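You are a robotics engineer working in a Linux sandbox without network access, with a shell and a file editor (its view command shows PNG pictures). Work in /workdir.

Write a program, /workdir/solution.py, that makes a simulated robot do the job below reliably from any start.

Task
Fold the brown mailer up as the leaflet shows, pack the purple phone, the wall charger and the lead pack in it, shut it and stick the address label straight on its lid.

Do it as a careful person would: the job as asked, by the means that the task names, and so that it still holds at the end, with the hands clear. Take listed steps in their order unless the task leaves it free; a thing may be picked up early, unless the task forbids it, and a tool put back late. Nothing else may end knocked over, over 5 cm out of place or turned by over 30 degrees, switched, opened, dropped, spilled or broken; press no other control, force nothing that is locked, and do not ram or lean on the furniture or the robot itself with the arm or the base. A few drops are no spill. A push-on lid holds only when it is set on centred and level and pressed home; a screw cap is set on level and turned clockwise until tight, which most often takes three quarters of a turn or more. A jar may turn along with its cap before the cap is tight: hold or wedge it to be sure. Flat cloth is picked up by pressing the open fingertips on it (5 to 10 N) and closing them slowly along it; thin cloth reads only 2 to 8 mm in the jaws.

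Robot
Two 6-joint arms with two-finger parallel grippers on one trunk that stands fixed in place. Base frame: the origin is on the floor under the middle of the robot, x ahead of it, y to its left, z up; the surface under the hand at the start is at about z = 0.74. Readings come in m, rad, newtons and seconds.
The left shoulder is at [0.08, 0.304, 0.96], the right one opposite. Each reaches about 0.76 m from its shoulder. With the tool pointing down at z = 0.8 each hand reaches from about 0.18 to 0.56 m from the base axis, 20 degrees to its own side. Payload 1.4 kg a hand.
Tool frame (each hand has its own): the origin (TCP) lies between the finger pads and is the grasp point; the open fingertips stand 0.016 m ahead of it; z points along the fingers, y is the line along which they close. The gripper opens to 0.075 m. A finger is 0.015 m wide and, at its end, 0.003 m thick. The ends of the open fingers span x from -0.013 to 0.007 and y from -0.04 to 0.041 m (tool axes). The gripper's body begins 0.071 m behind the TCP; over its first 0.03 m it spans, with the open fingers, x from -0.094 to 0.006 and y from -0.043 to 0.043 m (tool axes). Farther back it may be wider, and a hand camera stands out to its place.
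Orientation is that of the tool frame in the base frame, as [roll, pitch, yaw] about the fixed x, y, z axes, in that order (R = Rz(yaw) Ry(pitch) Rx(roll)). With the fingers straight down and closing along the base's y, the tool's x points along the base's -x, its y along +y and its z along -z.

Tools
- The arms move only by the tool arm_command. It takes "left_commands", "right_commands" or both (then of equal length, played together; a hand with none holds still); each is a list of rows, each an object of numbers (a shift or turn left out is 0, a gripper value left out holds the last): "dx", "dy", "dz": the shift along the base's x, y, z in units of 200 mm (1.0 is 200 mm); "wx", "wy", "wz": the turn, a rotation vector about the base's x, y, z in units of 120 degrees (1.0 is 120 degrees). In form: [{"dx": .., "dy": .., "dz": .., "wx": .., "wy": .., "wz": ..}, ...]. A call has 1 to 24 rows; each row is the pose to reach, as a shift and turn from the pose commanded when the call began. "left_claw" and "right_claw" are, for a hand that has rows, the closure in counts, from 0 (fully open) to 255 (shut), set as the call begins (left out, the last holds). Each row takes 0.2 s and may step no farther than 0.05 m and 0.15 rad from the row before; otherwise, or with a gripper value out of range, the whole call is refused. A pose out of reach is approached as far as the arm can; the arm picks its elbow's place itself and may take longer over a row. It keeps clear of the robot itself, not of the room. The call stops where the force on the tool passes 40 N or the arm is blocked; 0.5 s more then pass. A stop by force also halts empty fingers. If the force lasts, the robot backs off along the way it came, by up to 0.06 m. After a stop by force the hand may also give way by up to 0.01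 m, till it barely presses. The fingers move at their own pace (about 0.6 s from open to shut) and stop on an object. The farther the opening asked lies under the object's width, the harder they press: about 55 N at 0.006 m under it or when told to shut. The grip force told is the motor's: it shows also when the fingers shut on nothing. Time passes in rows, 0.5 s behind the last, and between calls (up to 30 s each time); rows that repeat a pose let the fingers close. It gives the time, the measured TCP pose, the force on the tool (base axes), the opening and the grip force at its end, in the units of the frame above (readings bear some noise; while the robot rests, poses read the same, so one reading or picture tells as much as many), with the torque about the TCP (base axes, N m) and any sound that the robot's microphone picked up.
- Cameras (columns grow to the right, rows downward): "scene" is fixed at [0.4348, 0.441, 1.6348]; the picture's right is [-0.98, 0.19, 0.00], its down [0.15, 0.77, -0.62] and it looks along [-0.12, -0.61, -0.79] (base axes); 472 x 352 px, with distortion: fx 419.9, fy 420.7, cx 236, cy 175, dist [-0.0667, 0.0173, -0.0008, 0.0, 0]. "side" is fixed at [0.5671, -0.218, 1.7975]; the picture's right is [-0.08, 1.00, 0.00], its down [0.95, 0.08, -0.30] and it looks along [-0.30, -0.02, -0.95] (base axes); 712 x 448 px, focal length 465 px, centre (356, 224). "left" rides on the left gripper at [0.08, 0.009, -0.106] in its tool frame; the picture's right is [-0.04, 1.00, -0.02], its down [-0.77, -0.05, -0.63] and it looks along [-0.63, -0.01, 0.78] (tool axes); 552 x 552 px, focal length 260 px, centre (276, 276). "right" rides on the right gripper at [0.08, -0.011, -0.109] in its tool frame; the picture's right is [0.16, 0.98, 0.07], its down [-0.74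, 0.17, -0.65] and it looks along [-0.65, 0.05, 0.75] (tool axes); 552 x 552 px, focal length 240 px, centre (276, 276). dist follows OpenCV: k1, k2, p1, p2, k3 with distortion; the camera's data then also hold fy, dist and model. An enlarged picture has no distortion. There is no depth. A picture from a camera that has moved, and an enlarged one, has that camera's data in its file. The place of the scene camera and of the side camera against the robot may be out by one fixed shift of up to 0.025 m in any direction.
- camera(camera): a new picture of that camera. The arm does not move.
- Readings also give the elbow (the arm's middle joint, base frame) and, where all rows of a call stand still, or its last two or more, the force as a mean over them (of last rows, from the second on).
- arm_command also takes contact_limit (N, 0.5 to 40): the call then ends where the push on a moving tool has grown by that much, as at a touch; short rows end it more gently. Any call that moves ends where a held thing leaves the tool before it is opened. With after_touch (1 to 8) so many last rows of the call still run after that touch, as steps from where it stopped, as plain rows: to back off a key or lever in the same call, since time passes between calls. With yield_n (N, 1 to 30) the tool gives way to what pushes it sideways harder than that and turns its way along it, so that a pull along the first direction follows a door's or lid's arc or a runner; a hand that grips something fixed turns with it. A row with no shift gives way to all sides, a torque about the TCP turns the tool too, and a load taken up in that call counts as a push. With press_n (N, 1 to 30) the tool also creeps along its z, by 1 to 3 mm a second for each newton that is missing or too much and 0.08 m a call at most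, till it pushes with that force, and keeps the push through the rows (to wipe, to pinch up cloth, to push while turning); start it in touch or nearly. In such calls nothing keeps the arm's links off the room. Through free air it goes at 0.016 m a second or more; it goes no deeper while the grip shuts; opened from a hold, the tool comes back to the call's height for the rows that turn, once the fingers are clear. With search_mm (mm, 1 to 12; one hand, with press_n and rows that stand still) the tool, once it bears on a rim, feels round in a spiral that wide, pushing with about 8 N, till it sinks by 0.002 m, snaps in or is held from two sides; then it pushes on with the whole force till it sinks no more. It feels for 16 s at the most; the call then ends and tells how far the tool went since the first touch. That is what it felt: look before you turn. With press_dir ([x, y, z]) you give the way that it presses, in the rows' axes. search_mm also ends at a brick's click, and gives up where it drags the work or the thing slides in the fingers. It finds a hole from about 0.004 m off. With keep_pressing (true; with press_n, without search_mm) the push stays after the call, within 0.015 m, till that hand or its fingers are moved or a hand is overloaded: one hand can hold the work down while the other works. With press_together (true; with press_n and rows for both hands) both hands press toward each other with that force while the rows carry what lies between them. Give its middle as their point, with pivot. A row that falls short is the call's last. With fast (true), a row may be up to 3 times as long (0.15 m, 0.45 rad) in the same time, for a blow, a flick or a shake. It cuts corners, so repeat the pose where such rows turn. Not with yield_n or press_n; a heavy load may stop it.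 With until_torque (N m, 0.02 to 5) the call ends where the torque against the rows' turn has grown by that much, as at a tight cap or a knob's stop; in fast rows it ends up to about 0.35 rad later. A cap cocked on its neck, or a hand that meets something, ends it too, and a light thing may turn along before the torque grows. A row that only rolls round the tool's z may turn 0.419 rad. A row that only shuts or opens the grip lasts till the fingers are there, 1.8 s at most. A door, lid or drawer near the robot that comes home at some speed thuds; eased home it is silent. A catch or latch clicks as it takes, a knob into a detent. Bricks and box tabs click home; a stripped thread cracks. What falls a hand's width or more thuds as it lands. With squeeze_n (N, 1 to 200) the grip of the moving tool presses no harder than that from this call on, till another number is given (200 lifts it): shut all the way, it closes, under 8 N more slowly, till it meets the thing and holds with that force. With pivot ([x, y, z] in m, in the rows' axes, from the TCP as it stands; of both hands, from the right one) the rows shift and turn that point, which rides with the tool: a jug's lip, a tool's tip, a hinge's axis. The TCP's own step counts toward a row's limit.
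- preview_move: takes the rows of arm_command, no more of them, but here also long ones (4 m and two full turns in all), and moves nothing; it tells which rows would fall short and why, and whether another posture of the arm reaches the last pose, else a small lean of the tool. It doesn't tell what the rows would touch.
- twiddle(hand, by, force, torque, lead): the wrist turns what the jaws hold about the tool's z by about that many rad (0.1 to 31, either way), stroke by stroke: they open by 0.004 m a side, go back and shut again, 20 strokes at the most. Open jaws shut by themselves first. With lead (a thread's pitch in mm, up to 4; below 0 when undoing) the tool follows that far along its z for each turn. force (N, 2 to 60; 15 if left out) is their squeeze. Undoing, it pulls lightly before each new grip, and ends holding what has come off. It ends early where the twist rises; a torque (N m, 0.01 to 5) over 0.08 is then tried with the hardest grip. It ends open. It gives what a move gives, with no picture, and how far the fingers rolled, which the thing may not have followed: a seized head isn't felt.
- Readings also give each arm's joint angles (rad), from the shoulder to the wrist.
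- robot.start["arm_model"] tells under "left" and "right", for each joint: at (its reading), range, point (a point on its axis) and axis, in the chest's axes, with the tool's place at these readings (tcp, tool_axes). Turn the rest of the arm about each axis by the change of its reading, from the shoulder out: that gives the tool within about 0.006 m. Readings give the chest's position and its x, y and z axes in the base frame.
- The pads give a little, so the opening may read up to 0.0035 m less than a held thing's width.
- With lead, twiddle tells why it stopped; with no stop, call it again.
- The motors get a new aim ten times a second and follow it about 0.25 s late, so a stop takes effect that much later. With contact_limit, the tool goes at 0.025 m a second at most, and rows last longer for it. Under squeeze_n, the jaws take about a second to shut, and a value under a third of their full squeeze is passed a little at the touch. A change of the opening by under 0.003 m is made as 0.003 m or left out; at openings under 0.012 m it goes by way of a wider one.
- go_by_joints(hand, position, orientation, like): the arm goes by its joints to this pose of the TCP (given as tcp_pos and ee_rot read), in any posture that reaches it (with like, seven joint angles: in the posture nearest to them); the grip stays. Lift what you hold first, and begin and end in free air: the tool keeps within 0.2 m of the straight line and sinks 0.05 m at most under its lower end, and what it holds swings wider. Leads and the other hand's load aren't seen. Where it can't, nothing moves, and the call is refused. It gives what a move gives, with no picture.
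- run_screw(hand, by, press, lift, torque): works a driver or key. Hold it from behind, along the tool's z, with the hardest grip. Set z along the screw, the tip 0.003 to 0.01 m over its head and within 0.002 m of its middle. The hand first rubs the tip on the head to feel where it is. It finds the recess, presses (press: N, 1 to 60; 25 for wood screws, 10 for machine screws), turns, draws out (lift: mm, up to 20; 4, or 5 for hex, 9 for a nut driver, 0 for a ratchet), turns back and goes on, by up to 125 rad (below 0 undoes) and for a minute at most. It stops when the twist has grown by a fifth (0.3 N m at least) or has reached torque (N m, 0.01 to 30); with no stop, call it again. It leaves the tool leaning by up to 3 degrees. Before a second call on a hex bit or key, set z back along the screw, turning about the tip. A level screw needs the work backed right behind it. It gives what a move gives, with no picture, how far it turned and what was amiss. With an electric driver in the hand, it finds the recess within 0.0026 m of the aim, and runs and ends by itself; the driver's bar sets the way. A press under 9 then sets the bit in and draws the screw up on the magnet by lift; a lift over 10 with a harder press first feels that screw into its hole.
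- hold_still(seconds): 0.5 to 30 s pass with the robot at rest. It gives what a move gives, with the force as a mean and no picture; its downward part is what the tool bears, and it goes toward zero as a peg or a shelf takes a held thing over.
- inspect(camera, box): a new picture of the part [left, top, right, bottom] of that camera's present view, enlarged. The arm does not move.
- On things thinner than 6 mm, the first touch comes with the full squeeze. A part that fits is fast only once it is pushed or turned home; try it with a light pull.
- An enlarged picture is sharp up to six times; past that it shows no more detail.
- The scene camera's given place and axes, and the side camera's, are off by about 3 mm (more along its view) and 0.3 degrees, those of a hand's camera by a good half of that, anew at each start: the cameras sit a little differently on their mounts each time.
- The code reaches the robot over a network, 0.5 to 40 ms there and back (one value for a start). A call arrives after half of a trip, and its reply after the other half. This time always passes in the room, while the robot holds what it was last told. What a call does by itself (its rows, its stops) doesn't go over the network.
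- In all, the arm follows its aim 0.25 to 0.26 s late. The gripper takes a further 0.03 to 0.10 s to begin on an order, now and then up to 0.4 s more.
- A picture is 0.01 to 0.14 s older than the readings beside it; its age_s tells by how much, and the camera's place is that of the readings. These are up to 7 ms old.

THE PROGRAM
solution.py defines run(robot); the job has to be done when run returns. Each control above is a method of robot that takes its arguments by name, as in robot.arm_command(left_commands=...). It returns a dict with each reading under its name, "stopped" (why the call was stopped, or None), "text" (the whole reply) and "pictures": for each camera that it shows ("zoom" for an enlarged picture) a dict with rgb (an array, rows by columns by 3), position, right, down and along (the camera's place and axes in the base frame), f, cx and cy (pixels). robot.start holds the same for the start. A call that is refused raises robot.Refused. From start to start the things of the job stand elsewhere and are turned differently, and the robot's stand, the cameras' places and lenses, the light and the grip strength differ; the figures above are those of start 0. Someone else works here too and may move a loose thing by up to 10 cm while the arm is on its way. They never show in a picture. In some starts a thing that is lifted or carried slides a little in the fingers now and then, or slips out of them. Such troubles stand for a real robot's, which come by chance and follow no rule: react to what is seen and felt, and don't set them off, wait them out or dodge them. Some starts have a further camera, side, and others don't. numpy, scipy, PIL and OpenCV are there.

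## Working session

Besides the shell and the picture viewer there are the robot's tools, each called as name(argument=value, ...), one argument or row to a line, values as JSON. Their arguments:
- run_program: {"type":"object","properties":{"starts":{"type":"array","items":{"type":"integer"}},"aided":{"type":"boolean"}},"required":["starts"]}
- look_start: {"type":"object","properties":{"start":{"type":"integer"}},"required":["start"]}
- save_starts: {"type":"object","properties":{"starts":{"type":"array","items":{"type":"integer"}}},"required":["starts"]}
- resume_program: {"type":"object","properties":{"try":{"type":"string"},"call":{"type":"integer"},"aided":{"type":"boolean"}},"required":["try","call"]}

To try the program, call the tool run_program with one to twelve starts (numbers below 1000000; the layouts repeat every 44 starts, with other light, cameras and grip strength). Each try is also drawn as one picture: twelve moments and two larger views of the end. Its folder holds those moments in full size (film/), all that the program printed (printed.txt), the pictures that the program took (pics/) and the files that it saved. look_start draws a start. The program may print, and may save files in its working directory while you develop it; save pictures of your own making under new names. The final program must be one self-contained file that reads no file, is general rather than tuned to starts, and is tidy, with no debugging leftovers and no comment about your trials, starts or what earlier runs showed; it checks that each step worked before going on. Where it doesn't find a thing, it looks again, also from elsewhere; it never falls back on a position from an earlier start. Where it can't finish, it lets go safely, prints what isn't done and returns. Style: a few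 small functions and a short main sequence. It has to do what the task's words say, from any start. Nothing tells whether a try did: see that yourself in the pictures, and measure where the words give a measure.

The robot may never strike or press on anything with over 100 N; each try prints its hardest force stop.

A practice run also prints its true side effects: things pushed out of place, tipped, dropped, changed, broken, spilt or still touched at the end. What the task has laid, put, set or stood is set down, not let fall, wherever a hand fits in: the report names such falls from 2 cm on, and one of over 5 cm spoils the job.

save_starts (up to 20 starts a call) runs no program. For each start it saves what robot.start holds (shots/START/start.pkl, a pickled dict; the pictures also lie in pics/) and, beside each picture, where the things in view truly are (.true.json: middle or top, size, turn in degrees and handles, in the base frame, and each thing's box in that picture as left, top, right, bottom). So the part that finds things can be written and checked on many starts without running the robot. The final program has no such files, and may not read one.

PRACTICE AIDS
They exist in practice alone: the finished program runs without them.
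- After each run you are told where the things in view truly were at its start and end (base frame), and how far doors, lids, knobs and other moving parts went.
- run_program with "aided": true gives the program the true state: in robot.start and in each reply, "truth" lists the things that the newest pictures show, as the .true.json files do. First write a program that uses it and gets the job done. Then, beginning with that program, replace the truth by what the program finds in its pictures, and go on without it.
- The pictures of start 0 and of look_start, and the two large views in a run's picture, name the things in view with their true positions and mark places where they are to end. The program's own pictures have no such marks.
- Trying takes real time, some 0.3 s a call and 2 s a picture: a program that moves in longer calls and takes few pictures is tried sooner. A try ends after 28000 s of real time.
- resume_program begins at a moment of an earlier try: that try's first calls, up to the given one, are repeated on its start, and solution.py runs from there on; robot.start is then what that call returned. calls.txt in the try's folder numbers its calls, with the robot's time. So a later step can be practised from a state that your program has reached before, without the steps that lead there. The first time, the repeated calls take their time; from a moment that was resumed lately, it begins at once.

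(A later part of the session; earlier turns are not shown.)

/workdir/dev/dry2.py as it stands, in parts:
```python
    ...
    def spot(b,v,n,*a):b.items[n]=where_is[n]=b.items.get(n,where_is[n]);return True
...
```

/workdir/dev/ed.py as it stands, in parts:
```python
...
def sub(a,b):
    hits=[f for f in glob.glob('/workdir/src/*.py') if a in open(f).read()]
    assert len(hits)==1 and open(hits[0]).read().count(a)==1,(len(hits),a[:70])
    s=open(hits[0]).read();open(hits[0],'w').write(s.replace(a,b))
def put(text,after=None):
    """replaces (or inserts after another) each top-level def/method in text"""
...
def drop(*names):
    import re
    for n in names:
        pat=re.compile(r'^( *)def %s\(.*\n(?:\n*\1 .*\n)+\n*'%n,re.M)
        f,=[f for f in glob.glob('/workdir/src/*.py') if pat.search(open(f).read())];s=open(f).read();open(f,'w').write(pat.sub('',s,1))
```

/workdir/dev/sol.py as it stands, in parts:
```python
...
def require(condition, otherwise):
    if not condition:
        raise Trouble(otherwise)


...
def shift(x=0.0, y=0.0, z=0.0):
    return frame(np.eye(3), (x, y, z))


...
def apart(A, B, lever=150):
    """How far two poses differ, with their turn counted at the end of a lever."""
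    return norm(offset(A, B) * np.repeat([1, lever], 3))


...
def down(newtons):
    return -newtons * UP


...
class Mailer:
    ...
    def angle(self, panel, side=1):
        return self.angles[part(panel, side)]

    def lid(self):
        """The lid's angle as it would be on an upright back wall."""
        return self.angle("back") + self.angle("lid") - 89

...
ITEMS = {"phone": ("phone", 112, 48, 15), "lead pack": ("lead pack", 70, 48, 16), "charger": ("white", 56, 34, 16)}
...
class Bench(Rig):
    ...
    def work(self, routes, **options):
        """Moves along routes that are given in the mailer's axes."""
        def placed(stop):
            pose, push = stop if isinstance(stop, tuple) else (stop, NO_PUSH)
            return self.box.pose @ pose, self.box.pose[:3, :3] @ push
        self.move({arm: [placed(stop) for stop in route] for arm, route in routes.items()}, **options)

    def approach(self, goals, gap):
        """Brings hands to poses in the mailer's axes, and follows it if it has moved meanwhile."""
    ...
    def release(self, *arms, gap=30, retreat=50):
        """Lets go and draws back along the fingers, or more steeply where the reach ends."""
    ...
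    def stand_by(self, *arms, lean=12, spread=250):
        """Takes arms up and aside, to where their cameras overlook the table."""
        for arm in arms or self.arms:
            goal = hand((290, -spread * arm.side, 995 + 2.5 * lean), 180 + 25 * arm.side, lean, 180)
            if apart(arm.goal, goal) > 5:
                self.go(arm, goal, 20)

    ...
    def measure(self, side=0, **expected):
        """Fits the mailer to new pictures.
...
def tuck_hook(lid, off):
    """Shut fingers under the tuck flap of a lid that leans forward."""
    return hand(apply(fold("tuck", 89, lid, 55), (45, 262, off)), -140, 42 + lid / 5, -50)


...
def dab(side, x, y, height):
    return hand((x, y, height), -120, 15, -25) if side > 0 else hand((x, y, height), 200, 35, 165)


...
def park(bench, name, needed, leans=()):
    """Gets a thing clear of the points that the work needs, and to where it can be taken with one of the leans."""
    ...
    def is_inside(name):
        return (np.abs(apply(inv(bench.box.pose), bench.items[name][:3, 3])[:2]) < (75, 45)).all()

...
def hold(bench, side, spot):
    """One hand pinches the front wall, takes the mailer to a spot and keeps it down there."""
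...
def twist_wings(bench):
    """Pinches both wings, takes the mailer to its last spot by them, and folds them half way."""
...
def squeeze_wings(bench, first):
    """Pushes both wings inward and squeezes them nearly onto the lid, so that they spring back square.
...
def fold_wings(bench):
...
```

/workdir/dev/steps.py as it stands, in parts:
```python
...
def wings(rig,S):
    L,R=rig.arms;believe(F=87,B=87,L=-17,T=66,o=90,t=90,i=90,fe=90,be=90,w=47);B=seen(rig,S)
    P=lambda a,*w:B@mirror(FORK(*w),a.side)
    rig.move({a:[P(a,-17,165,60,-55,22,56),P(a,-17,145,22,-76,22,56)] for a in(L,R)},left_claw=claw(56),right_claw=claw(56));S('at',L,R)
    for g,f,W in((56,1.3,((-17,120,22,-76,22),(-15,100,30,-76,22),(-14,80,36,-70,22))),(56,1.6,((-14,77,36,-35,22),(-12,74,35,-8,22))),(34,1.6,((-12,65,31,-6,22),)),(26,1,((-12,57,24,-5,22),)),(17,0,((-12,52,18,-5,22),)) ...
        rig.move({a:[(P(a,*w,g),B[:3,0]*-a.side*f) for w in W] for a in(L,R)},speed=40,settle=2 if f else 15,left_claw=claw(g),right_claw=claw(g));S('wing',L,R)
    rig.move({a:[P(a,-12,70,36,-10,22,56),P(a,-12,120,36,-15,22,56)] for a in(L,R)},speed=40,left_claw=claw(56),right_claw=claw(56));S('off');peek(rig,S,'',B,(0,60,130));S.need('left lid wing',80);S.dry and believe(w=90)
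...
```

```bash
cd /workdir && cat src/92_lid.py src/93_main.py; sed -n 1,100p src/4_mailer.py
```

```text
# ---------------------------------------------------------------- the lid

def both(bench, pose, *stops):
    """The same route, mirrored, for both hands."""
    return {arm: [pose(arm.side, *stop) for stop in stops] for arm in bench.arms}


def close_gently(bench, *arms):
    """Shuts fingers on a flap bit by bit, so that the packed things are not shaken."""
    for gap in (30, 20, 13, 6):
        bench.grip(gap, *arms, settle=0)
    bench.grip_card(*arms)


def twist_wings(bench):
    """Pinches both wings, takes the mailer to its last spot by them, and folds them half way."""
    box = bench.box
    ends = {arm: wing_hold(arm.side, box.lid(), max(box.angle("wing", arm.side), 22)) for arm in bench.arms}
    holds = {arm: turned_like(ends[arm], wing_hold(arm.side, box.lid(), box.angle("wing", arm.side))) for arm in bench.arms}
    bench.approach({arm: pose @ back(50) for arm, pose in holds.items()}, 55)
    bench.work({arm: [holds[arm], ends[arm]] for arm in bench.arms}, speed=50)
    close_gently(bench, *bench.arms)
    box.pose = bench.spots["lid"]
    bench.work(both(bench, wing_hold, (-20, 22), (-20, 45), (-20, 65), (-20, 89)), settle=12)
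    bench.work(both(bench, wing_hold, (-18, 70), (-18, 50)))
    bench.release(*bench.arms, retreat=40)
    bench.measure(lid=-18, wing=47)


def squeeze_wings(bench, first):
    """Pushes both wings inward and squeezes them nearly onto the lid, so that they spring back square.

    The hand on the first side squeezes first, and then keeps the mailer from sliding away from the other.
    """
    def step(arms, gap, force, *stops, settle=2):
        bench.work({arm: [(wing_fork(arm.side, *stop, gap), -arm.side * force * X_AXIS) for stop in stops] for arm in arms},
                   speed=45, settle=settle, gap=gap)

    bench.approach({arm: wing_fork(arm.side, -17, 165, 60, -55, 56) for arm in bench.arms}, 56)
    step(bench.arms, 56, 0, (-17, 145, 22, -76))
    step(bench.arms, 56, 1.3, (-17, 120, 22, -76), (-15, 100, 30, -76), (-14, 82, 37, -70), (-14, 80, 37, -35), (-12, 78, 37, -8))
    for arm in bench.arms[::-first]:
        step([arm], 44, 1.4, (-12, 70, 36, -7), settle=0)
        step([arm], 36, 1.4, (-12, 62, 32, -6), settle=0)
        step([arm], 27, 1, (-12, 56, 25, -5), settle=0)
        step([arm], 19, 0, (-12, 53, 19, -5))
    step(bench.arms, 13, 0, (-12, 52, 14, -5), settle=12)
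    step(bench.arms, 45, 0, (-12, 60, 32, -5))
    step(bench.arms, 75, 0, (-12, 68, 68, -5), (-12, 125, 68, -10))
    bench.measure(wing=87)


def fold_wings(bench):
    def least():
        return min(bench.box.angle("wing", side) for side in (1, -1))

    for first in (-1, 1, -1, 1):
        if bench.box.is_tucked() or least() >= (78 if bench.box.angle("tuck") > 40 else 86):
            return
        if bench.box.lid() > 5:
            open_lid(bench)
        if least() < 38:
            twist_wings(bench)
        else:
            squeeze_wings(bench, first)
    require(least() >= 83, "the lid's wings do not stay folded")


def fold_tuck(bench):
    """Creases the tuck flap, and by it brings the lid forward."""
    arm, box = bench.right, bench.box
    if box.angle("lid") > 0 and box.angle("tuck") > 40:
        return
    bent = tuck_hold(box.lid(), max(box.angle("tuck"), 8 - box.lid()))
    flap = turned_like(bent, tuck_hold(box.lid(), box.angle("tuck")))
    bench.approach({bench.left: backstop(85, -150, 75), arm: flap @ back(50)}, 55)
    bench.work({arm: [flap, bent]}, speed=50)
    close_gently(bench, arm)
    bench.work({arm: [(tuck_hold(-24, 65), down(3)), (tuck_hold(-30, 105), down(3))]}, settle=10)
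    bench.work({arm: [(tuck_hold(*stop), down(3)) for stop in ((-15, 80), (5, 58), (25, 50))]}, settle=10)
    bench.work({arm: [tuck_hold(10, 55)]})
    bench.release(arm, retreat=45)
    bench.measure(lid=10, tuck=55)
    require(box.angle("lid") > 0 and box.angle("tuck") > 40, "the tuck flap is not folded")


def open_lid(bench):
    """Bends the lid back again: only while it resists does the tuck flap give to the fingers."""
    arm, start = bench.right, bench.box.lid()
    bench.stand_by(bench.left)
    bench.approach({arm: shift(40, -45, 20) @ tuck_hook(start, 30)}, 1)
    bench.work({arm: [tuck_hook(start, 30)] + [tuck_hook(lid, 6) for lid in np.linspace(start, -30, 5)]}, speed=50, settle=10)
    bench.work({arm: [tuck_hook(0, 10), shift(40, -45, 20) @ tuck_hook(15, 20)]})
    bench.measure(lid=(5, start), tuck=50)


def tuck_in(bench):
    """Steers the tuck flap in behind the front wall while the left hand backs the mailer."""
    left, right = bench.arms
    start = bench.box.lid() + 4
    corner = tuck_fork(start, 64)
    bench.go(left, bench.box.pose @ backstop(85, -130, 75), 1)
    bench.approach({right: corner @ back(35)}, 42)
    bench.work({right: [corner, (tuck_fork(max(start, 25), 70), down(1.5)), (tuck_fork(42, 80), down(1.5))]}, speed=40)
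    bench.measure(lid=42, tuck=75)
    bench.work({left: [backstop(80), backstop(63)]})
    for lid, tuck, force, weight in ((48, 100, 1, 0), (54, 116, 1.5, 0), (69, 114, 1.5, 1.5)):
        bench.work({left: [(backstop(61), -force * Y_AXIS)], right: [(tuck_fork(lid, tuck), force * Y_AXIS + down(weight))]},
                   speed=30, settle=2)
    lowered = tuck_fork(81, 102, 9)
    bench.work({left: [backstop(63)], right: [(tuck_fork(75, 107, 20), down(2)), (lowered, down(2.5))]}, speed=30, settle=8)
    bench.work({left: [backstop(80), backstop(85, -90, 75)]}, settle=0)
    bench.work({right: [shift(0, -9, z) @ lowered for z in (10, 75)]}, gap=64)
    bench.measure(lid=(80, 45), tuck=(95, 62))


def shut_lid(bench):
    box, right = bench.box, bench.right
    for force in (3, 5, 7):
        if not box.is_tucked():
            if box.lid() > 28:
                open_lid(bench)
            fold_wings(bench)
            fold_tuck(bench)
            tuck_in(bench)
        if box.is_tucked():
            bench.approach({right: dab(1, 0, -35, 135)}, 1)
            bench.work({right: [dab(1, 0, -40, 85), (dab(1, 0, -40, 63), down(force))]}, speed=40, settle=3)
            bench.work({right: [dab(1, 0, -40, 135)]})
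            bench.measure(lid=(90, 55), tuck=(90, 55))
            if box.lid() >= 86:
                return
    require(box.lid() >= 84, "the lid is not shut")


# ---------------------------------------------------------------- the label

def spot_label(bench, about, size):
    """The score and pose of the label in new pictures, given about where it should be."""
    return find_label(bench.cameras.views(block(about, size, size, 0)), about, size)


def take_label(bench):
    """Pinches the label's overhanging end and lifts it off the feeder; returns how the hand is turned against it."""
    def route(way):
        return [bench.label @ label_hold(*way, y, z) for y, z in ((-45, 15), (-25, 2), (0, 3), (3, 10), (0, 50), (-15, 90))]

    arm, card = bench.right, cKDTree(bench.box.points())
    ways = [(*way, elevation) for elevation in (35, 45)
            for way in ((0, 0), (20, 0), (-20, 0), (20, 180), (40, 0), (40, 180), (-40, 0), (52, 0), (52, 180))]
    for _ in range(3):
        way = max(ways, key=lambda way: min(8, *(bench.ease(arm, pose, 28, things=card) for pose in route(way))))
        bench.go(arm, route(way)[0], 28)
        score, label = spot_label(bench, bench.label, 200)
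        if score > 0.3 and apart(bench.label, label, 40 * (score > 0.7)) < 12:
            break
        map_room(bench)
    else:
        raise Trouble("the label is not on the feeder")
    bench.label = label if score > 0.7 else bench.label
    stops = route(way)
    bench.move({arm: stops[1:3]}, speed=40, settle=2)
    bench.move({arm: [stops[3]]}, speed=20, gap=17)
    for gap in (13, 6, 0):
        bench.grip(gap, arm, settle=1)
    arm.load, arm.source = np.insert(block(inv(label_hold(*way[:2], 0)), 50, 75, 0, step=25), 3, 8, 1), stops[2]
    bench.move({arm: stops[4:]}, speed=40)
    return way[:2]


def label_slip(bench, way):
    """How the label has shifted in the fingers, in its own axes; it droops a little there."""
    (left, right), seat = bench.arms, bench.cameras.seats["left"]
    expected = right.pose @ inv(label_hold(*way, 0)) @ turn(X_AXIS, -5, (0, -20, 0))
    score, seen = spot_label(bench, expected, 170)
    if score < 0.6:
        lookouts = sighting_poses(bench, left, seat, expected[:3, 3], bench.obstacles())
        for pose in sorted(lookouts, key=lambda pose: -(inv(expected) @ pose @ seat)[2, 3])[:3]:
            if score < 0.6:
                bench.go(left, pose, 4)
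                score, seen = max((score, seen), spot_label(bench, expected, 170), key=lambda found: found[0])
        bench.stand_by(left, **ASIDE)
    if score > 0.5:
        return inv(expected) @ seen
    require(spot_label(bench, bench.label, 200)[0] < 0.6, "the label stayed on the feeder")
    return np.eye(4)


def lay_label(bench, way):
    """The right hand lowers the label onto the lid, far end first, and lets go once the left one has dabbed it down."""
    left, right = bench.arms
    stops = [label_hold(*way, *stop) for stop in ((32, 15, 74), (32, 15, 39), (30, 6, 24), (30, 1, 10))]
    bench.approach({right: LABEL_PLACE @ stops[0]}, None)
    right.load = NO_LOAD
    place = LABEL_PLACE @ inv(label_slip(bench, way))
    bench.labelled, right.source = True, None
    bench.work({right: [place @ stop for stop in stops]}, speed=40)
    bench.go(left, bench.box.pose @ dab(-1, 10, 25, 100), 1)
    bench.work({left: [dab(-1, 30, 25, 72), (dab(-1, 30, 25, 63), down(5))]}, speed=40, settle=4)
    bench.grip(12, right)
    clear = shift(0, -31, 4) @ place @ stops[-1]
    bench.work({right: [clear]}, speed=30)
    bench.work({right: [shift(90, 0, 46) @ clear], left: [dab(-1, 30, 25, 80)]})


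def stick_label(bench):
    if not bench.labelled:
        bench.stand_by(bench.left, **ASIDE)
        lay_label(bench, take_label(bench))
    bench.stand_by(bench.right)
    bench.approach({bench.left: dab(-1, 30, 10, 90)}, 1)
    for x, y in ((30, -5), (15, -30), (45, -30), (45, 30), (15, 30)):
        bench.work({bench.left: [dab(-1, x, y, 80), (dab(-1, x, y, 63), down(4))]}, speed=50, settle=2)
        bench.work({bench.left: [dab(-1, x, y, 80)]}, settle=0)
    bench.stand_by(**ASIDE)
    bench.measure()
    score, label = spot_label(bench, bench.box.pose @ LABEL_PLACE, 220)
    require(score > 0.4 and apart(bench.box.pose @ LABEL_PLACE, label, 100) < 25, "the label is not straight on the lid")


# ---------------------------------------------------------------- the job

JOB = {"finding the things": (calibrate_on_blank, map_room, find_items, plan_spots),
       "folding the mailer": (raise_front_wall, raise_back_wall, fold_left_side, fold_right_side),
       "packing it": (place_for_packing, pack, place_for_packing),
       "shutting it": (fold_wings, fold_tuck, shut_lid),
       "sticking the label on": (stick_label,)}


def put_back(bench, arm):
    """Returns what a hand carries to where it was taken from."""
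    if arm.source is not None:
        source, arm.source = arm.source, None
        bench.go(arm, HOVER @ source)
        bench.move({arm: [source]}, speed=40)
    arm.load = NO_LOAD


def let_go(bench):
    """Gets both hands empty and clear, as far as that can be done."""
    for action, arm in product((put_back, Bench.release, Bench.stand_by), bench.arms):
        try:
            action(bench, arm)
        except (Trouble, bench.robot.Refused) as trouble:
            print(f"While letting go: {trouble}")


def take_stock(bench):
    """Sees anew how things stand; a side wall that was let go has sprung half open."""
    if not bench.spots:
        return
    if bench.box.angle("front") < 45:
        bench.box.pose = locate_blank(bench)
    bench.measure()
    for side in (1, -1):
        if side not in bench.box.latched and bench.box.angle("back_ear", side) > 45:
            bench.measure(side, outer=(90, 50, 50, 0), top=(90, 50, 30, 0), inner=(90, 55, 10, 0))
    find_items(bench)


def achieve(bench, steps):
    """Runs steps, which skip what is done already, and begins them again after a trouble."""
    for attempt in range(6):
        try:
            for step in (take_stock,) * (attempt > 0) + steps:
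                step(bench)
            return True
        except (Trouble, bench.robot.Refused) as trouble:
            print(f"Trouble: {trouble}")
            let_go(bench)
    return False


def run(robot):
    bench, undone = Bench(robot), list(JOB)
    while undone and achieve(bench, JOB[undone[0]]):
        undone.pop(0)
    print("Not done: " + ", ".join(undone) if undone else "Done.")
# ---------------------------------------------------------------- the mailer
# Its own axes: x to the right, y toward the lid, z up from the table. The flat blank's right
# half is described (side 1); the left half (side -1) is its mirror image.

MID = 0.8
HINGES = {"front": ("base", -X_AXIS, (0, -56)), "back": ("base", X_AXIS, (0, 56)),
          "lid": ("back", X_AXIS, (0, 118)), "tuck": ("lid", X_AXIS, (0, 227.7)),
          "front_ear": ("front", -Y_AXIS, (88.4, 0)), "back_ear": ("back", -Y_AXIS, (88.4, 0)),
          "wing": ("lid", -Y_AXIS, (82.4, 0)), "outer": ("base", -Y_AXIS, (90.7, 0)),
          "top": ("outer", -Y_AXIS, (152.8, 0)), "inner": ("top", -Y_AXIS, (157.5, 0))}
EAR = [(88.4, 58), (136, 58), (140, 62), (140, 100.3), (115, 114.5), (88.4, 116)]
OUTLINES = {"base": [(90.7, -56), (90.7, 56)],
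            "front": [(2, -106.7), (5.3, -108), (9.3, -112), (11, -117.6), (88.4, -117.6), (88.4, -56)],
            "back": [(88.4, 56), (88.4, 118)],
            "lid": [(82.4, 118), (82.4, 227.7)],
            "tuck": [(78.3, 227.7), (78.3, 262), (76.7, 270.4), (71.9, 277.6), (64.7, 282.3), (56.3, 284)],
            "front_ear": [(x, -y) for x, y in EAR[::-1]],
            "back_ear": EAR,
            "wing": [(82.4, 120.4), (91, 121.3), (98.5, 124.2), (108.7, 131.2), (119.6, 142.3), (128, 153),
                     (136, 165.8), (136, 203.4), (82.4, 222.6)],
            "outer": [(90.7, -56.8), (152.8, -56.8), (152.8, 56.8), (90.7, 56.8)],
            "top": [(152.8, -53.7), (157.5, -53.5), (157.5, 53.5), (152.8, 53.7)],
            "inner": [(157.5, -53.5), (217.4, -50.5), (217.4, -41), (219.4, -38.5), (219.4, -21), (217.4, -18.5),
                      (217.4, 18.5), (219.4, 21), (219.4, 38.5), (217.4, 41), (217.4, 50.5), (157.5, 53.5)]}
SPINE = ("base", "front", "back", "lid", "tuck")
SIDE_WALL = ("front_ear", "back_ear", "outer", "top", "inner")
PARTS = [(panel, side) for panel in OUTLINES for side in ((1,) if panel in SPINE else (1, -1))]
CORNER = np.array([-225, -125])


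def part(panel, side=1):
    return PARTS.index((panel, 1 if panel in SPINE else side))


def lineage(panel):
    """The hinges from the base out to a panel."""
    return [] if panel == "base" else lineage(HINGES[panel][0]) + [panel]


def fold(panel, *degrees):
    """Where a panel's flat coordinates go, given the angles of its lineage."""
    if panel == "base":
        return np.eye(4)
    parent, axis, point = HINGES[panel]
    return fold(parent, *degrees[:-1]) @ turn(axis, degrees[-1], (*point, MID))


class Panel:
    """One panel's shape: as a picture, as points spread over it, and as points along its rim."""

    def __init__(self, name):
        corners = np.array(OUTLINES[name])
        if name in SPINE:
            corners = np.vstack([corners, corners[::-1] * (-1, 1)])
        self.mask = cv2.fillPoly(np.zeros((840, 900), np.uint8), [np.int32(2 * (corners - CORNER) + 0.5)], 1)
        corners = np.insert(corners, 2, MID, 1)
        rim = [(a + (b - a) * (i + 0.5) / count, unit(b - a)) for a, b in zip(corners, np.roll(corners, -1, 0))
               for count in [int(norm(b - a) / 5)] for i in range(count)]
        self.rim, self.along = np.moveaxis(np.array(rim), 1, 0)
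        inside = grid(np.arange(-220, 220, 8), np.arange(-120, 290, 8), [MID]).reshape(-1, 3)
        self.points = np.vstack([corners, self.rim, inside[self.covers(inside)]])

    def covers(self, points):
        return sample(self.mask, 2 * (points[:, :2] - CORNER)) > 0


PANELS = {name: Panel(name) for name in OUTLINES}
CUT = {name: ~np.any([other.covers(beyond * (side, 1, 1)) for other in PANELS.values() for side in (1, -1)], 0)
       for name, panel in PANELS.items() for beyond in [panel.rim + np.cross(panel.along, UP)]}


class Mailer:
    """Where the mailer is believed to be and how it is folded."""

    def __init__(self, pose, angles=None):
        self.pose = pose
        self.angles = np.zeros(len(PARTS)) if angles is None else angles.copy()
        self.latched = []

    def angle(self, panel, side=1):
        return self.angles[part(panel, side)]

    def lid(self):
        """The lid's angle as it would be on an upright back wall."""
        return self.angle("back") + self.angle("lid") - 89

    def roll(self, side):
        """How far the inner wall is folded over against the outer one."""
        return self.angle("top", side) + self.angle("inner", side)

    def is_rolled(self, side):
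        return self.angle("outer", side) > 75 and self.roll(side) > 140

    def is_tucked(self):
        return self.lid() > 57 and self.lid() + self.angle("tuck") > 155

    def frame(self, panel, side=1):
        return self.pose @ np.diag([side, 1, 1, 1]) @ fold(panel, *(self.angle(p, side) for p in lineage(panel)))

    def points(self):
```

```bash
cd /workdir && cat src/90_things.py; sed -n 55,110p src/91_walls.py; sed -n 175,190p src/91_walls.py; sed -n 300,310p src/91_walls.py
```

```text
# ---------------------------------------------------------------- moving the things to pack

HOVER = shift(z=35)
UPRIGHT, ANY_LEAN = (0, 10, 20), (0, -10, 10, -20, 20, 30, 38)


def azimuth(v):
    return np.degrees(np.arctan2(v[1], v[0]))


def room_at(bench, arm, pose, things):
    return min(bench.ease(arm, rise @ pose, 75, 0, things, 32) for rise in (HOVER, np.eye(4)))


def grasps(bench, name, leans, skews=(0,)):
    """The roomier ways to take a thing: the arm, its lean, and the thing's pose as the fingers are set for it."""
    things = cKDTree(bench.standing())
    ways = [(arm, lean, bench.items[name] @ turn(UP, angle + skew))
            for lean, arm, skew, angle in product(leans, bench.arms, skews, (0, 180))]
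    rooms = [min(room_at(bench, arm, pose @ grasp(lean), things), AMPLE) for arm, lean, pose in ways]
    return [way for way, room in zip(ways, rooms) if room > max(2, max(rooms) - 5)]


def has_stayed(bench, name):
    """Looks at a thing from close by; if it is gone from there, seeks it anew."""
    before = bench.items[name]
    views = bench.cameras.views(block(before, 340, 340, 0))
    if not spot_item(bench, views, name, cells_about(before, 340, 340, 2), before):
        find_items(bench)
    bench.items[name] = min((bench.items[name] @ turn(UP, a) for a in (0, 180)), key=lambda pose: apart(before, pose))
    return apart(before, bench.items[name], 40) < 8


def carry(bench, name, arm, lean, pose, place, rise=HOVER):
    """Takes a thing and sets it down at a place; returns whether it got there."""
    (colour, length, width, _), angle = ITEMS[name], inv(bench.items[name]) @ pose
    bench.stand_by(bench.arm(-arm.side), **ASIDE)
    bench.go(arm, HOVER @ pose @ grasp(lean), 75)
    if not has_stayed(bench, name):
        return False
    source = bench.items.pop(name) @ angle @ grasp(lean)
    bench.move({arm: [source]})
    for _ in range(4):
        if arm.squeeze < 4:
            bench.grip(0, arm, settle=7, squeeze_n=9 if name == "lead pack" else 18)
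    arm.load, arm.source = np.insert(block(inv(grasp(lean)), length - 16, width - 16, 0, step=32), 3, 9, 1), source
    bench.move({arm: [HOVER @ source]}, settle=0)
    if arm.gap > width - 10:
        bench.go(arm, rise @ place @ grasp(lean))
    if arm.gap > width - 10:
        bench.move({arm: [shift(z=6) @ place @ grasp(lean), (place @ grasp(lean), down(2))]})
    arrived, arm.load, arm.source = arm.gap > width - 10, NO_LOAD, None
    bench.grip(arm.gap + 14, arm, squeeze_n=200)
    bench.move({arm: [rise @ arm.goal]}, settle=2)
    bench.items[name], face = place, block(place, length, width, 0, step=4)
    if arrived and from_above([bench.cameras.look(arm.name)], colour, face).mean() > 0.2:
        return True
    find_items(bench)
    return False


def rake(bench, name):
    """Pulls a thing that is too far to take toward an arm, with the fingertips hooked over its far edge."""
    def stroke(arm, veer, beyond):
        pose = bench.items[name]
        way = rot(rad(veer) * UP) @ unit((arm.points[0] - pose[:3, 3]) * LEVEL)
        edge = 0.5 / np.max(np.abs(way @ pose[:3, :2]) / ITEMS[name][1:3])
        hook = fingertip(arm, pose[:3, 3] - (edge + beyond) * way + (10 - beyond / 2) * UP)
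        return hook, shift(*(100 + beyond) * way) @ hook

    def merit(way):
        return min(6, *(bench.ease(way[0], pose, 0, 3, others) for pose in stroke(*way))) - abs(way[1]) / 10 + way[2]

    others = cKDTree(np.vstack([bench.standing(), *bench.item_points(but=name)]))
    arm, *way = max(product(bench.arms, (0, 20, -20, 40, -40), (16, 12, 8)), key=merit)
    bench.stand_by(bench.arm(-arm.side), **ASIDE)
    bench.go(arm, HOVER @ stroke(arm, *way)[0], 0)
    if has_stayed(bench, name):
        start, end = stroke(arm, *way)
        bench.move({arm: [shift(z=6) @ start, (start, down(2.5)), (end, down(2.5)), end, HOVER @ end]}, speed=40)
        bench.items[name] = shift(*offset(start, end)[:3]) @ bench.items[name]
        has_stayed(bench, name)


def footprints(name, places):
    """Points that fill a thing's outline at each of some places, seen from above."""
    outline = block(np.eye(4), *ITEMS[name][1:3], 0, step=16)
    return np.array([apply(place, outline) for place in places]).reshape(-1, *outline.shape) * LEVEL


def free_places(bench, name, needed):
    """Places on the mat for a thing: first those in easy reach that are clear all round, yet waste little room."""
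    spots = cells_about(bench.mat @ shift(z=8), *MAT, 14).reshape(-1, 3)
    taken = cKDTree(LEVEL * np.vstack([needed, bench.fixtures.data, *bench.item_points(but=name)]))
    turns = [turn(UP, yaw(bench.mat) + angle) for angle in range(0, 360, 30)]
    places = np.array([shift(*spot) @ turns for spot in spots[taken.query(spots * LEVEL)[0] > 25]]).reshape(-1, 4, 4)
    points = footprints(name, places)
    room = np.minimum(taken.query(points, distance_upper_bound=60)[0], np.minimum(bench.inside_mat(points) + 18, 60))
    reach = distance(places[:, :2, 3], [arm.points[0, :2] for arm in bench.arms])
    strain = np.maximum(np.abs(reach - 330), 70) + np.maximum(260 - places[:, 0, 3], 0)
    costs = strain / 10 + room.mean(1) / 6 - np.minimum(room.min(1), 28)
    return [places[i] for i in costs.argsort() if room[i].min() > 13]


def vacant(bench, name, places):
    others = [points * LEVEL for points in bench.item_points(but=name)]
    return [place for place, points in zip(places, footprints(name, places))
            if all(distance(points, other).min() > 20 for other in others)]


def middle_places(bench, name):
    """Places at which a thing can pass from one hand to the other."""
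    return vacant(bench, name, [shift(x, y, bench.table + 9) @ turn(UP, angle)
                                for y, x, angle in product((0, 60, -60), (370, 300, 440), (90, -90))])


def seats(bench, name):
    """Places on the flat blank, where a thing rides along when that is slid."""
    spots = (0, 0), (0, 80), (0, -80), (-135, 0), (135, 0), (0, 160), (0, 240)
    return vacant(bench, name, [bench.box.pose @ shift(*spot, 9) @ turn(UP, angle)
                                for spot, angle in product(spots, (0, 180))])


def rides(bench, name):
    return distance(footprints(name, [bench.items[name]]), apply(bench.box.pose, BLANK) * LEVEL).max() < 12


def in_the_way(bench, name, needed):
    return distance(footprints(name, [bench.items[name]]), needed * LEVEL).min() < 8


def nearest_first(bench):
    return sorted(bench.items, key=lambda name: bench.items[name][0, 3])


def relocate(bench, name, places, leans=()):
    """Gets a thing a step nearer to the first of the places that a hand reaches, with one of the leans if given."""
    def reaches(arm, place, lean):
        return room_at(bench, arm, place @ grasp(lean), things) > 11

    things = cKDTree(bench.standing())
    ways = grasps(bench, name, ANY_LEAN) or grasps(bench, name, ANY_LEAN, (14, -14))
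    if not ways:
        return rake(bench, name)
    move = next(((arm, lean, pose, place) for place in places + middle_places(bench, name) for arm, lean, pose in ways
                 if reaches(arm, place, lean) and any(reaches(arm, place, later) for later in leans or [lean])), None)
    require(move, f"there is no room to put the {name} aside")
    carry(bench, name, *move)


def park(bench, name, needed, leans=()):
    """Gets a thing clear of the points that the work needs, and to where it can be taken with one of the leans."""
    for _ in range(7):
        if not in_the_way(bench, name, needed) and (not leans or grasps(bench, name, leans)):
            return
        relocate(bench, name, free_places(bench, name, needed), leans)
    raise Trouble(f"the {name} could not be put aside")


def pack(bench):
    """Stacks the things in the middle of the mailer."""
    def is_inside(name):
        return (np.abs(apply(inv(bench.box.pose), bench.items[name][:3, 3])[:2]) < (75, 45)).all()

    for name in [name for name in ITEMS if name not in bench.packed]:
        for _ in range(5):
            if not is_inside(name):
                park(bench, name, block(bench.box.pose @ shift(y=30), 300, 290, 0), UPRIGHT)
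                bench.measure()
                height = 2 + sum(ITEMS[other][3] for other in bench.packed)
                arm, lean, pose = grasps(bench, name, UPRIGHT)[0]
                carry(bench, name, arm, lean, pose, bench.box.pose @ in_box(arm.side, height + 8), shift(z=90 - height))
        require(is_inside(name), f"the {name} is not packed")
        bench.packed.append(name)
        del bench.items[name]


# ---------------------------------------------------------------- sliding the flat blank

HANDLES = np.vstack([grid(np.linspace(-190, 190, 7), (-30, 30), [0]).reshape(-1, 3),
                     grid((-60, 60), (-90, 90, 150, 200, 250), [0]).reshape(-1, 3)])


def fingertip(arm, point):
    """Shut fingers on a point, leaning toward the shoulder as far as the reach needs."""
    way = arm.points[0] - point
    return hand(point, azimuth(way) + 90 * arm.side, np.interp(norm(way[:2]), (380, 630, 690, 740), (0, 50, 50, 60)), azimuth(way))


def slide_route(bench, goal):
    """Poses of the blank on its way to a goal; it is turned where there is room for that."""
    def through(*stops):
        return [between(a, b, t) @ inv(BLANK_MIDDLE) for a, b in zip(stops, stops[1:])
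                for t in np.linspace(0, 1, int(apart(a, b) / 35) + 2)[1:]]

    def merit(route):
        points = np.vstack([apply(pose, BLANK[::6]) for pose in route])
        off_stand = norm(points[:, :2], axis=1).min() - 110
        return min(bench.fixtures.query(points, distance_upper_bound=20)[0].min(), off_stand, 20) - len(route) / 2

    start, end = bench.box.pose @ BLANK_MIDDLE, goal @ BLANK_MIDDLE
    places = grid(range(290, 460, 30), range(-180, 181, 40), [bench.table]).reshape(-1, 3)
    detours = [through(start, frame(start[:3, :3], place), frame(end[:3, :3], place), end)
               for place in places[bench.inside_mat(places) > 110]]
    return [bench.box.pose] + max([through(start, end)] + detours, key=merit)


def slide_along(bench, route):
    """Presses both hands on the blank and takes it as far along a route as they can."""
    def count(arm, track):
        fine = (bench.inside_mat(point) > 10 and bench.ease(arm, fingertip(arm, point), 0, 7, things) > 5
                for point in track)
        return next((i for i, good in enumerate(fine) if not good), len(track))

    things = cKDTree(np.vstack([bench.fixtures.data, *bench.item_points()]))
    riders = {name: inv(route[0]) @ pose for name, pose in bench.items.items() if rides(bench, name)}
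    tracks = np.stack([apply(pose, HANDLES) for pose in route], 1)
    gaps = tracks[:, None, :, 1] - tracks[:, :, 1]
    counts = np.minimum.outer(*([count(arm, track) for track in tracks] for arm in bench.arms))
    counts = np.minimum(counts, np.cumprod(gaps > 200, 2).sum(2))
    balance = norm((HANDLES[:, None] + HANDLES) / 2 - (0, 50, 0), axis=2) + np.abs(gaps[..., 0] - 270)
    pair = np.unravel_index((counts - balance / 1000).argmax(), counts.shape)
    require(counts[pair] > 1, "the hands cannot slide the blank")
    poses = {arm: [fingertip(arm, point) for point in tracks[i, :counts[pair]]] for arm, i in zip(bench.arms, pair)}
    bench.stand_by(bench.right, **ASIDE)
    for arm in bench.arms:
        bench.go(arm, HOVER @ poses[arm][0], 1)
    bench.measure()
    if apart(bench.box.pose, route[0]) < 15:
        bench.move({arm: [shift(z=6) @ poses[arm][0], (poses[arm][0], down(7))] for arm in poses}, 50)
        bench.move({arm: [(b, down(7) + 2 * unit(offset(a, b)[:3])) for a, b in zip(stops, stops[1:])]
                    for arm, stops in poses.items()}, 50)
        bench.move({arm: [(shift(*offset(arm.pose, arm.goal)[:2]) @ arm.goal, down(7))] for arm in poses}, 40)
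        bench.move({arm: [arm.pose, HOVER @ arm.pose] for arm in poses})
        bench.box.pose = route[counts[pair] - 1]
        bench.measure()
        bench.items.update({name: bench.box.pose @ pose for name, pose in riders.items()})


def clear_route(bench, route, later):
    """Puts what lies in the blank's way aside for good, or else on the blank."""
    swept = np.vstack([apply(pose, BLANK[::3]) for pose in route])
    for name, _ in product(nearest_first(bench), range(5)):
        if in_the_way(bench, name, swept) and not rides(bench, name):
            relocate(bench, name, free_places(bench, name, np.vstack([swept, later])) + seats(bench, name))


def bring_blank(bench):
    """Slides the blank to where its front wall is lifted, and clears the room that the folding needs."""
    goal, later = bench.spots["front lift"], work_area(bench)
    for attempt in range(10):
        here, there = (min(margins(bench, pose, *stages()["front lift"], [])) for pose in (bench.box.pose, goal))
        if apart(bench.box.pose, goal) < 45 and here > min(there - 2, 8) - 2 * attempt:
            bench.spots["front lift"] = bench.box.pose
            for name in nearest_first(bench):
                park(bench, name, np.vstack([later, bench.box.points()]))
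            return
        route = slide_route(bench, goal)
        clear_route(bench, route, later)
        slide_along(bench, route)
    raise Trouble("the blank could not be brought in front of the arms")


        crease_front_wall(bench)
    require(bench.box.angle("front") >= 70, "the front wall does not stand")


def steer(bench, spot, *arms):
    """Slides the mailer to a spot with the hands that hold it."""
    for _ in range(2):
        if apart(bench.box.pose, bench.spots[spot]) > 12:
            motion = bench.spots[spot] @ inv(bench.box.pose)
            bench.move({arm: [shift(z=3) @ arm.goal, shift(z=3) @ motion @ arm.goal, (motion @ arm.goal, down(1.2))]
                        for arm in arms}, 50, settle=2)
            bench.box.pose = bench.spots[spot]
            bench.measure()


def retrieve(bench, spot):
    """Brings back a mailer that has got out of place, by its front wall and with whichever hand reaches that best."""
    def merit(way):
        poses = [shift(z=z) @ between(bench.box.pose, bench.spots[spot], t) for t, z in ((0, 45), (0, 0), (0.5, 0), (1, 0))]
        return min(bench.ease(way[0], pose @ way[1], 40) for pose in poses)

    grips = [fold("front", bench.box.angle("front")) @ pinch(x, -100, toward, camera)
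             for x, toward, camera in product((-30, 30), (-50, -70, -90, -110, -130), (-90, 90))]
    arm, grip = max(product(bench.arms, grips), key=merit)
    bench.stand_by(**ASIDE)
    bench.approach({arm: shift(z=45) @ grip}, 40)
    bench.work({arm: [grip]})
    bench.grip_card(arm)
    steer(bench, spot, arm)
    bench.release(arm)
    bench.stand_by(arm)


def hold(bench, side, spot):
    """One hand pinches the front wall, takes the mailer to a spot and keeps it down there."""
    arm = bench.arm(side)
    if bench.holder is not arm:
        if bench.holder:
            bench.release(bench.holder)
        wall = front_hold(side, bench.box.angle("front"))
        if min(bench.ease(arm, bench.box.pose @ pose, 40) for pose in (above(wall), wall)) < -2:
            retrieve(bench, spot)
        bench.approach({arm: above(wall)}, 40)
        bench.work({arm: [wall]})
        bench.grip_card(arm)
        bench.holder = arm
    elif apart(bench.box.pose, bench.spots[spot]) < 12:
        return
    bench.box.pose = bench.spots[spot]
    bench.work({arm: [front_hold(side)]}, speed=50, settle=2)
    bench.work({arm: [(front_hold(side), down(12))]})
    bench.measure(front=87)
    require(apart(bench.box.pose, bench.spots[spot]) < 45, "the mailer did not come along with the hand")


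def lift_back_wall(bench):
    require(bench.box.angle(panel, side) >= 73, f"a {arm.name} ear does not stay in")


def lean_lid_back(bench):
    """Gets the lid's wings out of the side wall's way."""
    if bench.box.angle("back") + bench.box.angle("lid") > 80:
        bench.go(bench.right, bench.box.pose @ lid_push(30), 1)
        bench.work({bench.right: [lid_push(angle) for angle in (0, -20, -38)]}, settle=8)
        bench.work({bench.right: [lid_push(10)]})
        bench.measure(lid=-17)


def lift_side_flap(bench, side, pivot):
    """Tilts the mailer to get the fingers under its side flap, stands that up and bends its upper half inward."""
    arm, holder = bench.arm(side), bench.holder
    held = inv(bench.box.pose) @ holder.goal
    bench.stand_by(bench.right)


def place_for_packing(bench):
    if bench.holder or apart(bench.box.pose, bench.spots["packing"]) > 40:
        hold(bench, -1, "packing")
        bench.release(bench.left)
```

```bash
cd /workdir && ./py - <<'E'
from ed import *
drop('open_lid','shut_lid')
put('''def place_at(bench, spot):
    """Leaves the erected mailer standing free near a spot."""
    if bench.holder or apart(bench.box.pose, bench.spots[spot]) > 42:
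        hold(bench, -1, spot)
        bench.release(bench.left)
''','place_for_packing')
drop('place_for_packing')
sub('''    for name in [name for name in ITEMS if name not in bench.packed]:
        for _ in range(5):
            if not is_inside(name):
                park(''','''    for name in [name for name in ITEMS if name not in bench.packed]:
        for _ in range(5):
            if not is_inside(name):
                place_at(bench, "packing")
                park(''')
sub('''    def is_tucked(self):''','''    def wings(self):
        return min(self.angle("wing", side) for side in (1, -1))

    def is_tucked(self):''')
put('''def fold_wings(bench):
    box = bench.box
    for first in (-1, 1, -1, 1):
        if box.is_tucked() or box.wings() >= (78 if box.angle("tuck") > 40 else 86):
            return
        if box.wings() < 38:
            place_at(bench, "packing")
            twist_wings(bench)
        else:
            place_at(bench, "lid")
            squeeze_wings(bench, first)
    require(box.wings() >= 83, "the lid's wings do not stay folded")
''')
sub('''    if box.angle("lid") > 0 and box.angle("tuck") > 40:
        return
    bent =''','''    if box.is_tucked() or box.angle("lid") > 0 and box.angle("tuck") > 47:
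        return
    place_at(bench, "lid")
    bent =''')
put('''def push_lid_back(bench, angle):
    arm, start = bench.right, bench.box.lid()
    rest = (start + angle) / 2
    bench.approach({arm: shift(40, -45, 20) @ tuck_hook(start, 30)}, 1)
    bench.work({arm: [tuck_hook(start, 30)] + [tuck_hook(lid, 6) for lid in np.linspace(start, angle, 5)]}, speed=50, settle=10)
    bench.work({arm: [tuck_hook(rest, 10), shift(40, -45, 20) @ tuck_hook(rest + 10, 20)]})
    bench.measure(lid=(rest, start), tuck=50)


def reopen_lid(bench):
    """Bends back a lid that did not go in: only while it resists do its flaps give to the fingers."""
    box = bench.box
    if not box.is_tucked() and box.angle("tuck") > 30 and box.lid() > (28 if box.wings() >= 78 else 5):
        bench.stand_by(bench.left)
        push_lid_back(bench, -5)
        hold(bench, -1, "lid")
        push_lid_back(bench, -40)
        bench.release(bench.left)
''','fold_tuck')
sub('''    left, right = bench.arms
    start = bench.box.lid() + 4
''','''    if bench.box.is_tucked():
        return
    place_at(bench, "lid")
    left, right = bench.arms
    start = bench.box.lid() + 4
''')
sub('''    bench.measure(lid=(80, 45), tuck=(95, 62))
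''','''    bench.measure(lid=(80, 45), tuck=(95, 62))
    require(bench.box.is_tucked(), "the tuck flap did not go in")
''')
put('''def press_lid(bench):
    box, arm = bench.box, bench.right
    for force in (3, 5, 7):
        bench.approach({arm: dab(1, 0, -35, 135)}, 1)
        bench.work({arm: [dab(1, 0, -40, 85), (dab(1, 0, -40, 63), down(force))]}, speed=40, settle=3)
        bench.work({arm: [dab(1, 0, -40, 135)]})
        bench.measure(lid=(90, 55), tuck=(90, 55))
        require(box.is_tucked(), "the lid sprang open")
        if box.lid() >= 86:
            return
    require(box.lid() >= 84, "the lid is not shut")
''','tuck_in')
sub('''(place_for_packing, pack, place_for_packing)''','''(pack,)''')
sub('''(fold_wings, fold_tuck, shut_lid)''','''(reopen_lid, fold_wings, fold_tuck, tuck_in, press_lid)''')
E
./build; grep -n "place_for_packing\|shut_lid\|open_lid" -r src dev/*.py | grep -v "^dev/sol.py" | cut -c1-220; grep -n "def x1" -A14 dev/*.py | cut -c1-200; sed -n 1,12p src/5_survey.py
```

```text
src/92_lid.py:95:def reopen_lid(bench):
src/93_main.py:6:       "shutting it": (reopen_lid, fold_wings, fold_tuck, tuck_in, press_lid),
dev/dry2.py:74:ALL=PREP+';raise_front_wall;raise_back_wall;fold_left_side;fold_right_side;place_for_packing;pack;fold_wings;fold_tuck;shut_lid;stick_label'
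dev/harness.py:121:ALL='PREP;bring_blank;raise_front_wall;raise_back_wall;fold_left_side;fold_right_side;pack;fold_wings;fold_tuck;shut_lid;stick_label'
dev/labslip.py:13:    S=pickle.load(open(f'/workdir/runs/{run}/state.pkl','rb'));b=pickle.loads([s for s in S.values() if s[0]=='shut_lid'][-1][4])
dev/x1.py:3:shut_lid(bench)
# ---------------------------------------------------------------- finding things

MAT, LEAFLET = np.array([456, 736]), (420, 320)
BLANK_MIDDLE = shift(y=70)
BLANK = Mailer(np.eye(4)).points()
# Colour, length, width and height of the things to pack, in the order in which they are stacked.
ITEMS = {"phone": ("phone", 112, 48, 15), "lead pack": ("lead pack", 70, 48, 16), "charger": ("white", 56, 34, 16)}
LABEL_HEIGHT, LABEL_PLACE = 75, shift(30, 0, 64)
# How far an arm's joint offsets, its mount (shift, tilt) and its camera's seat may be from what is read.
ARM_ERRORS = np.r_[0.02, 0.008, 0.008, [0.03] * 3, [7] * 3, 0.006, 0.008, [2.5] * 3, [0.002] * 3]
```

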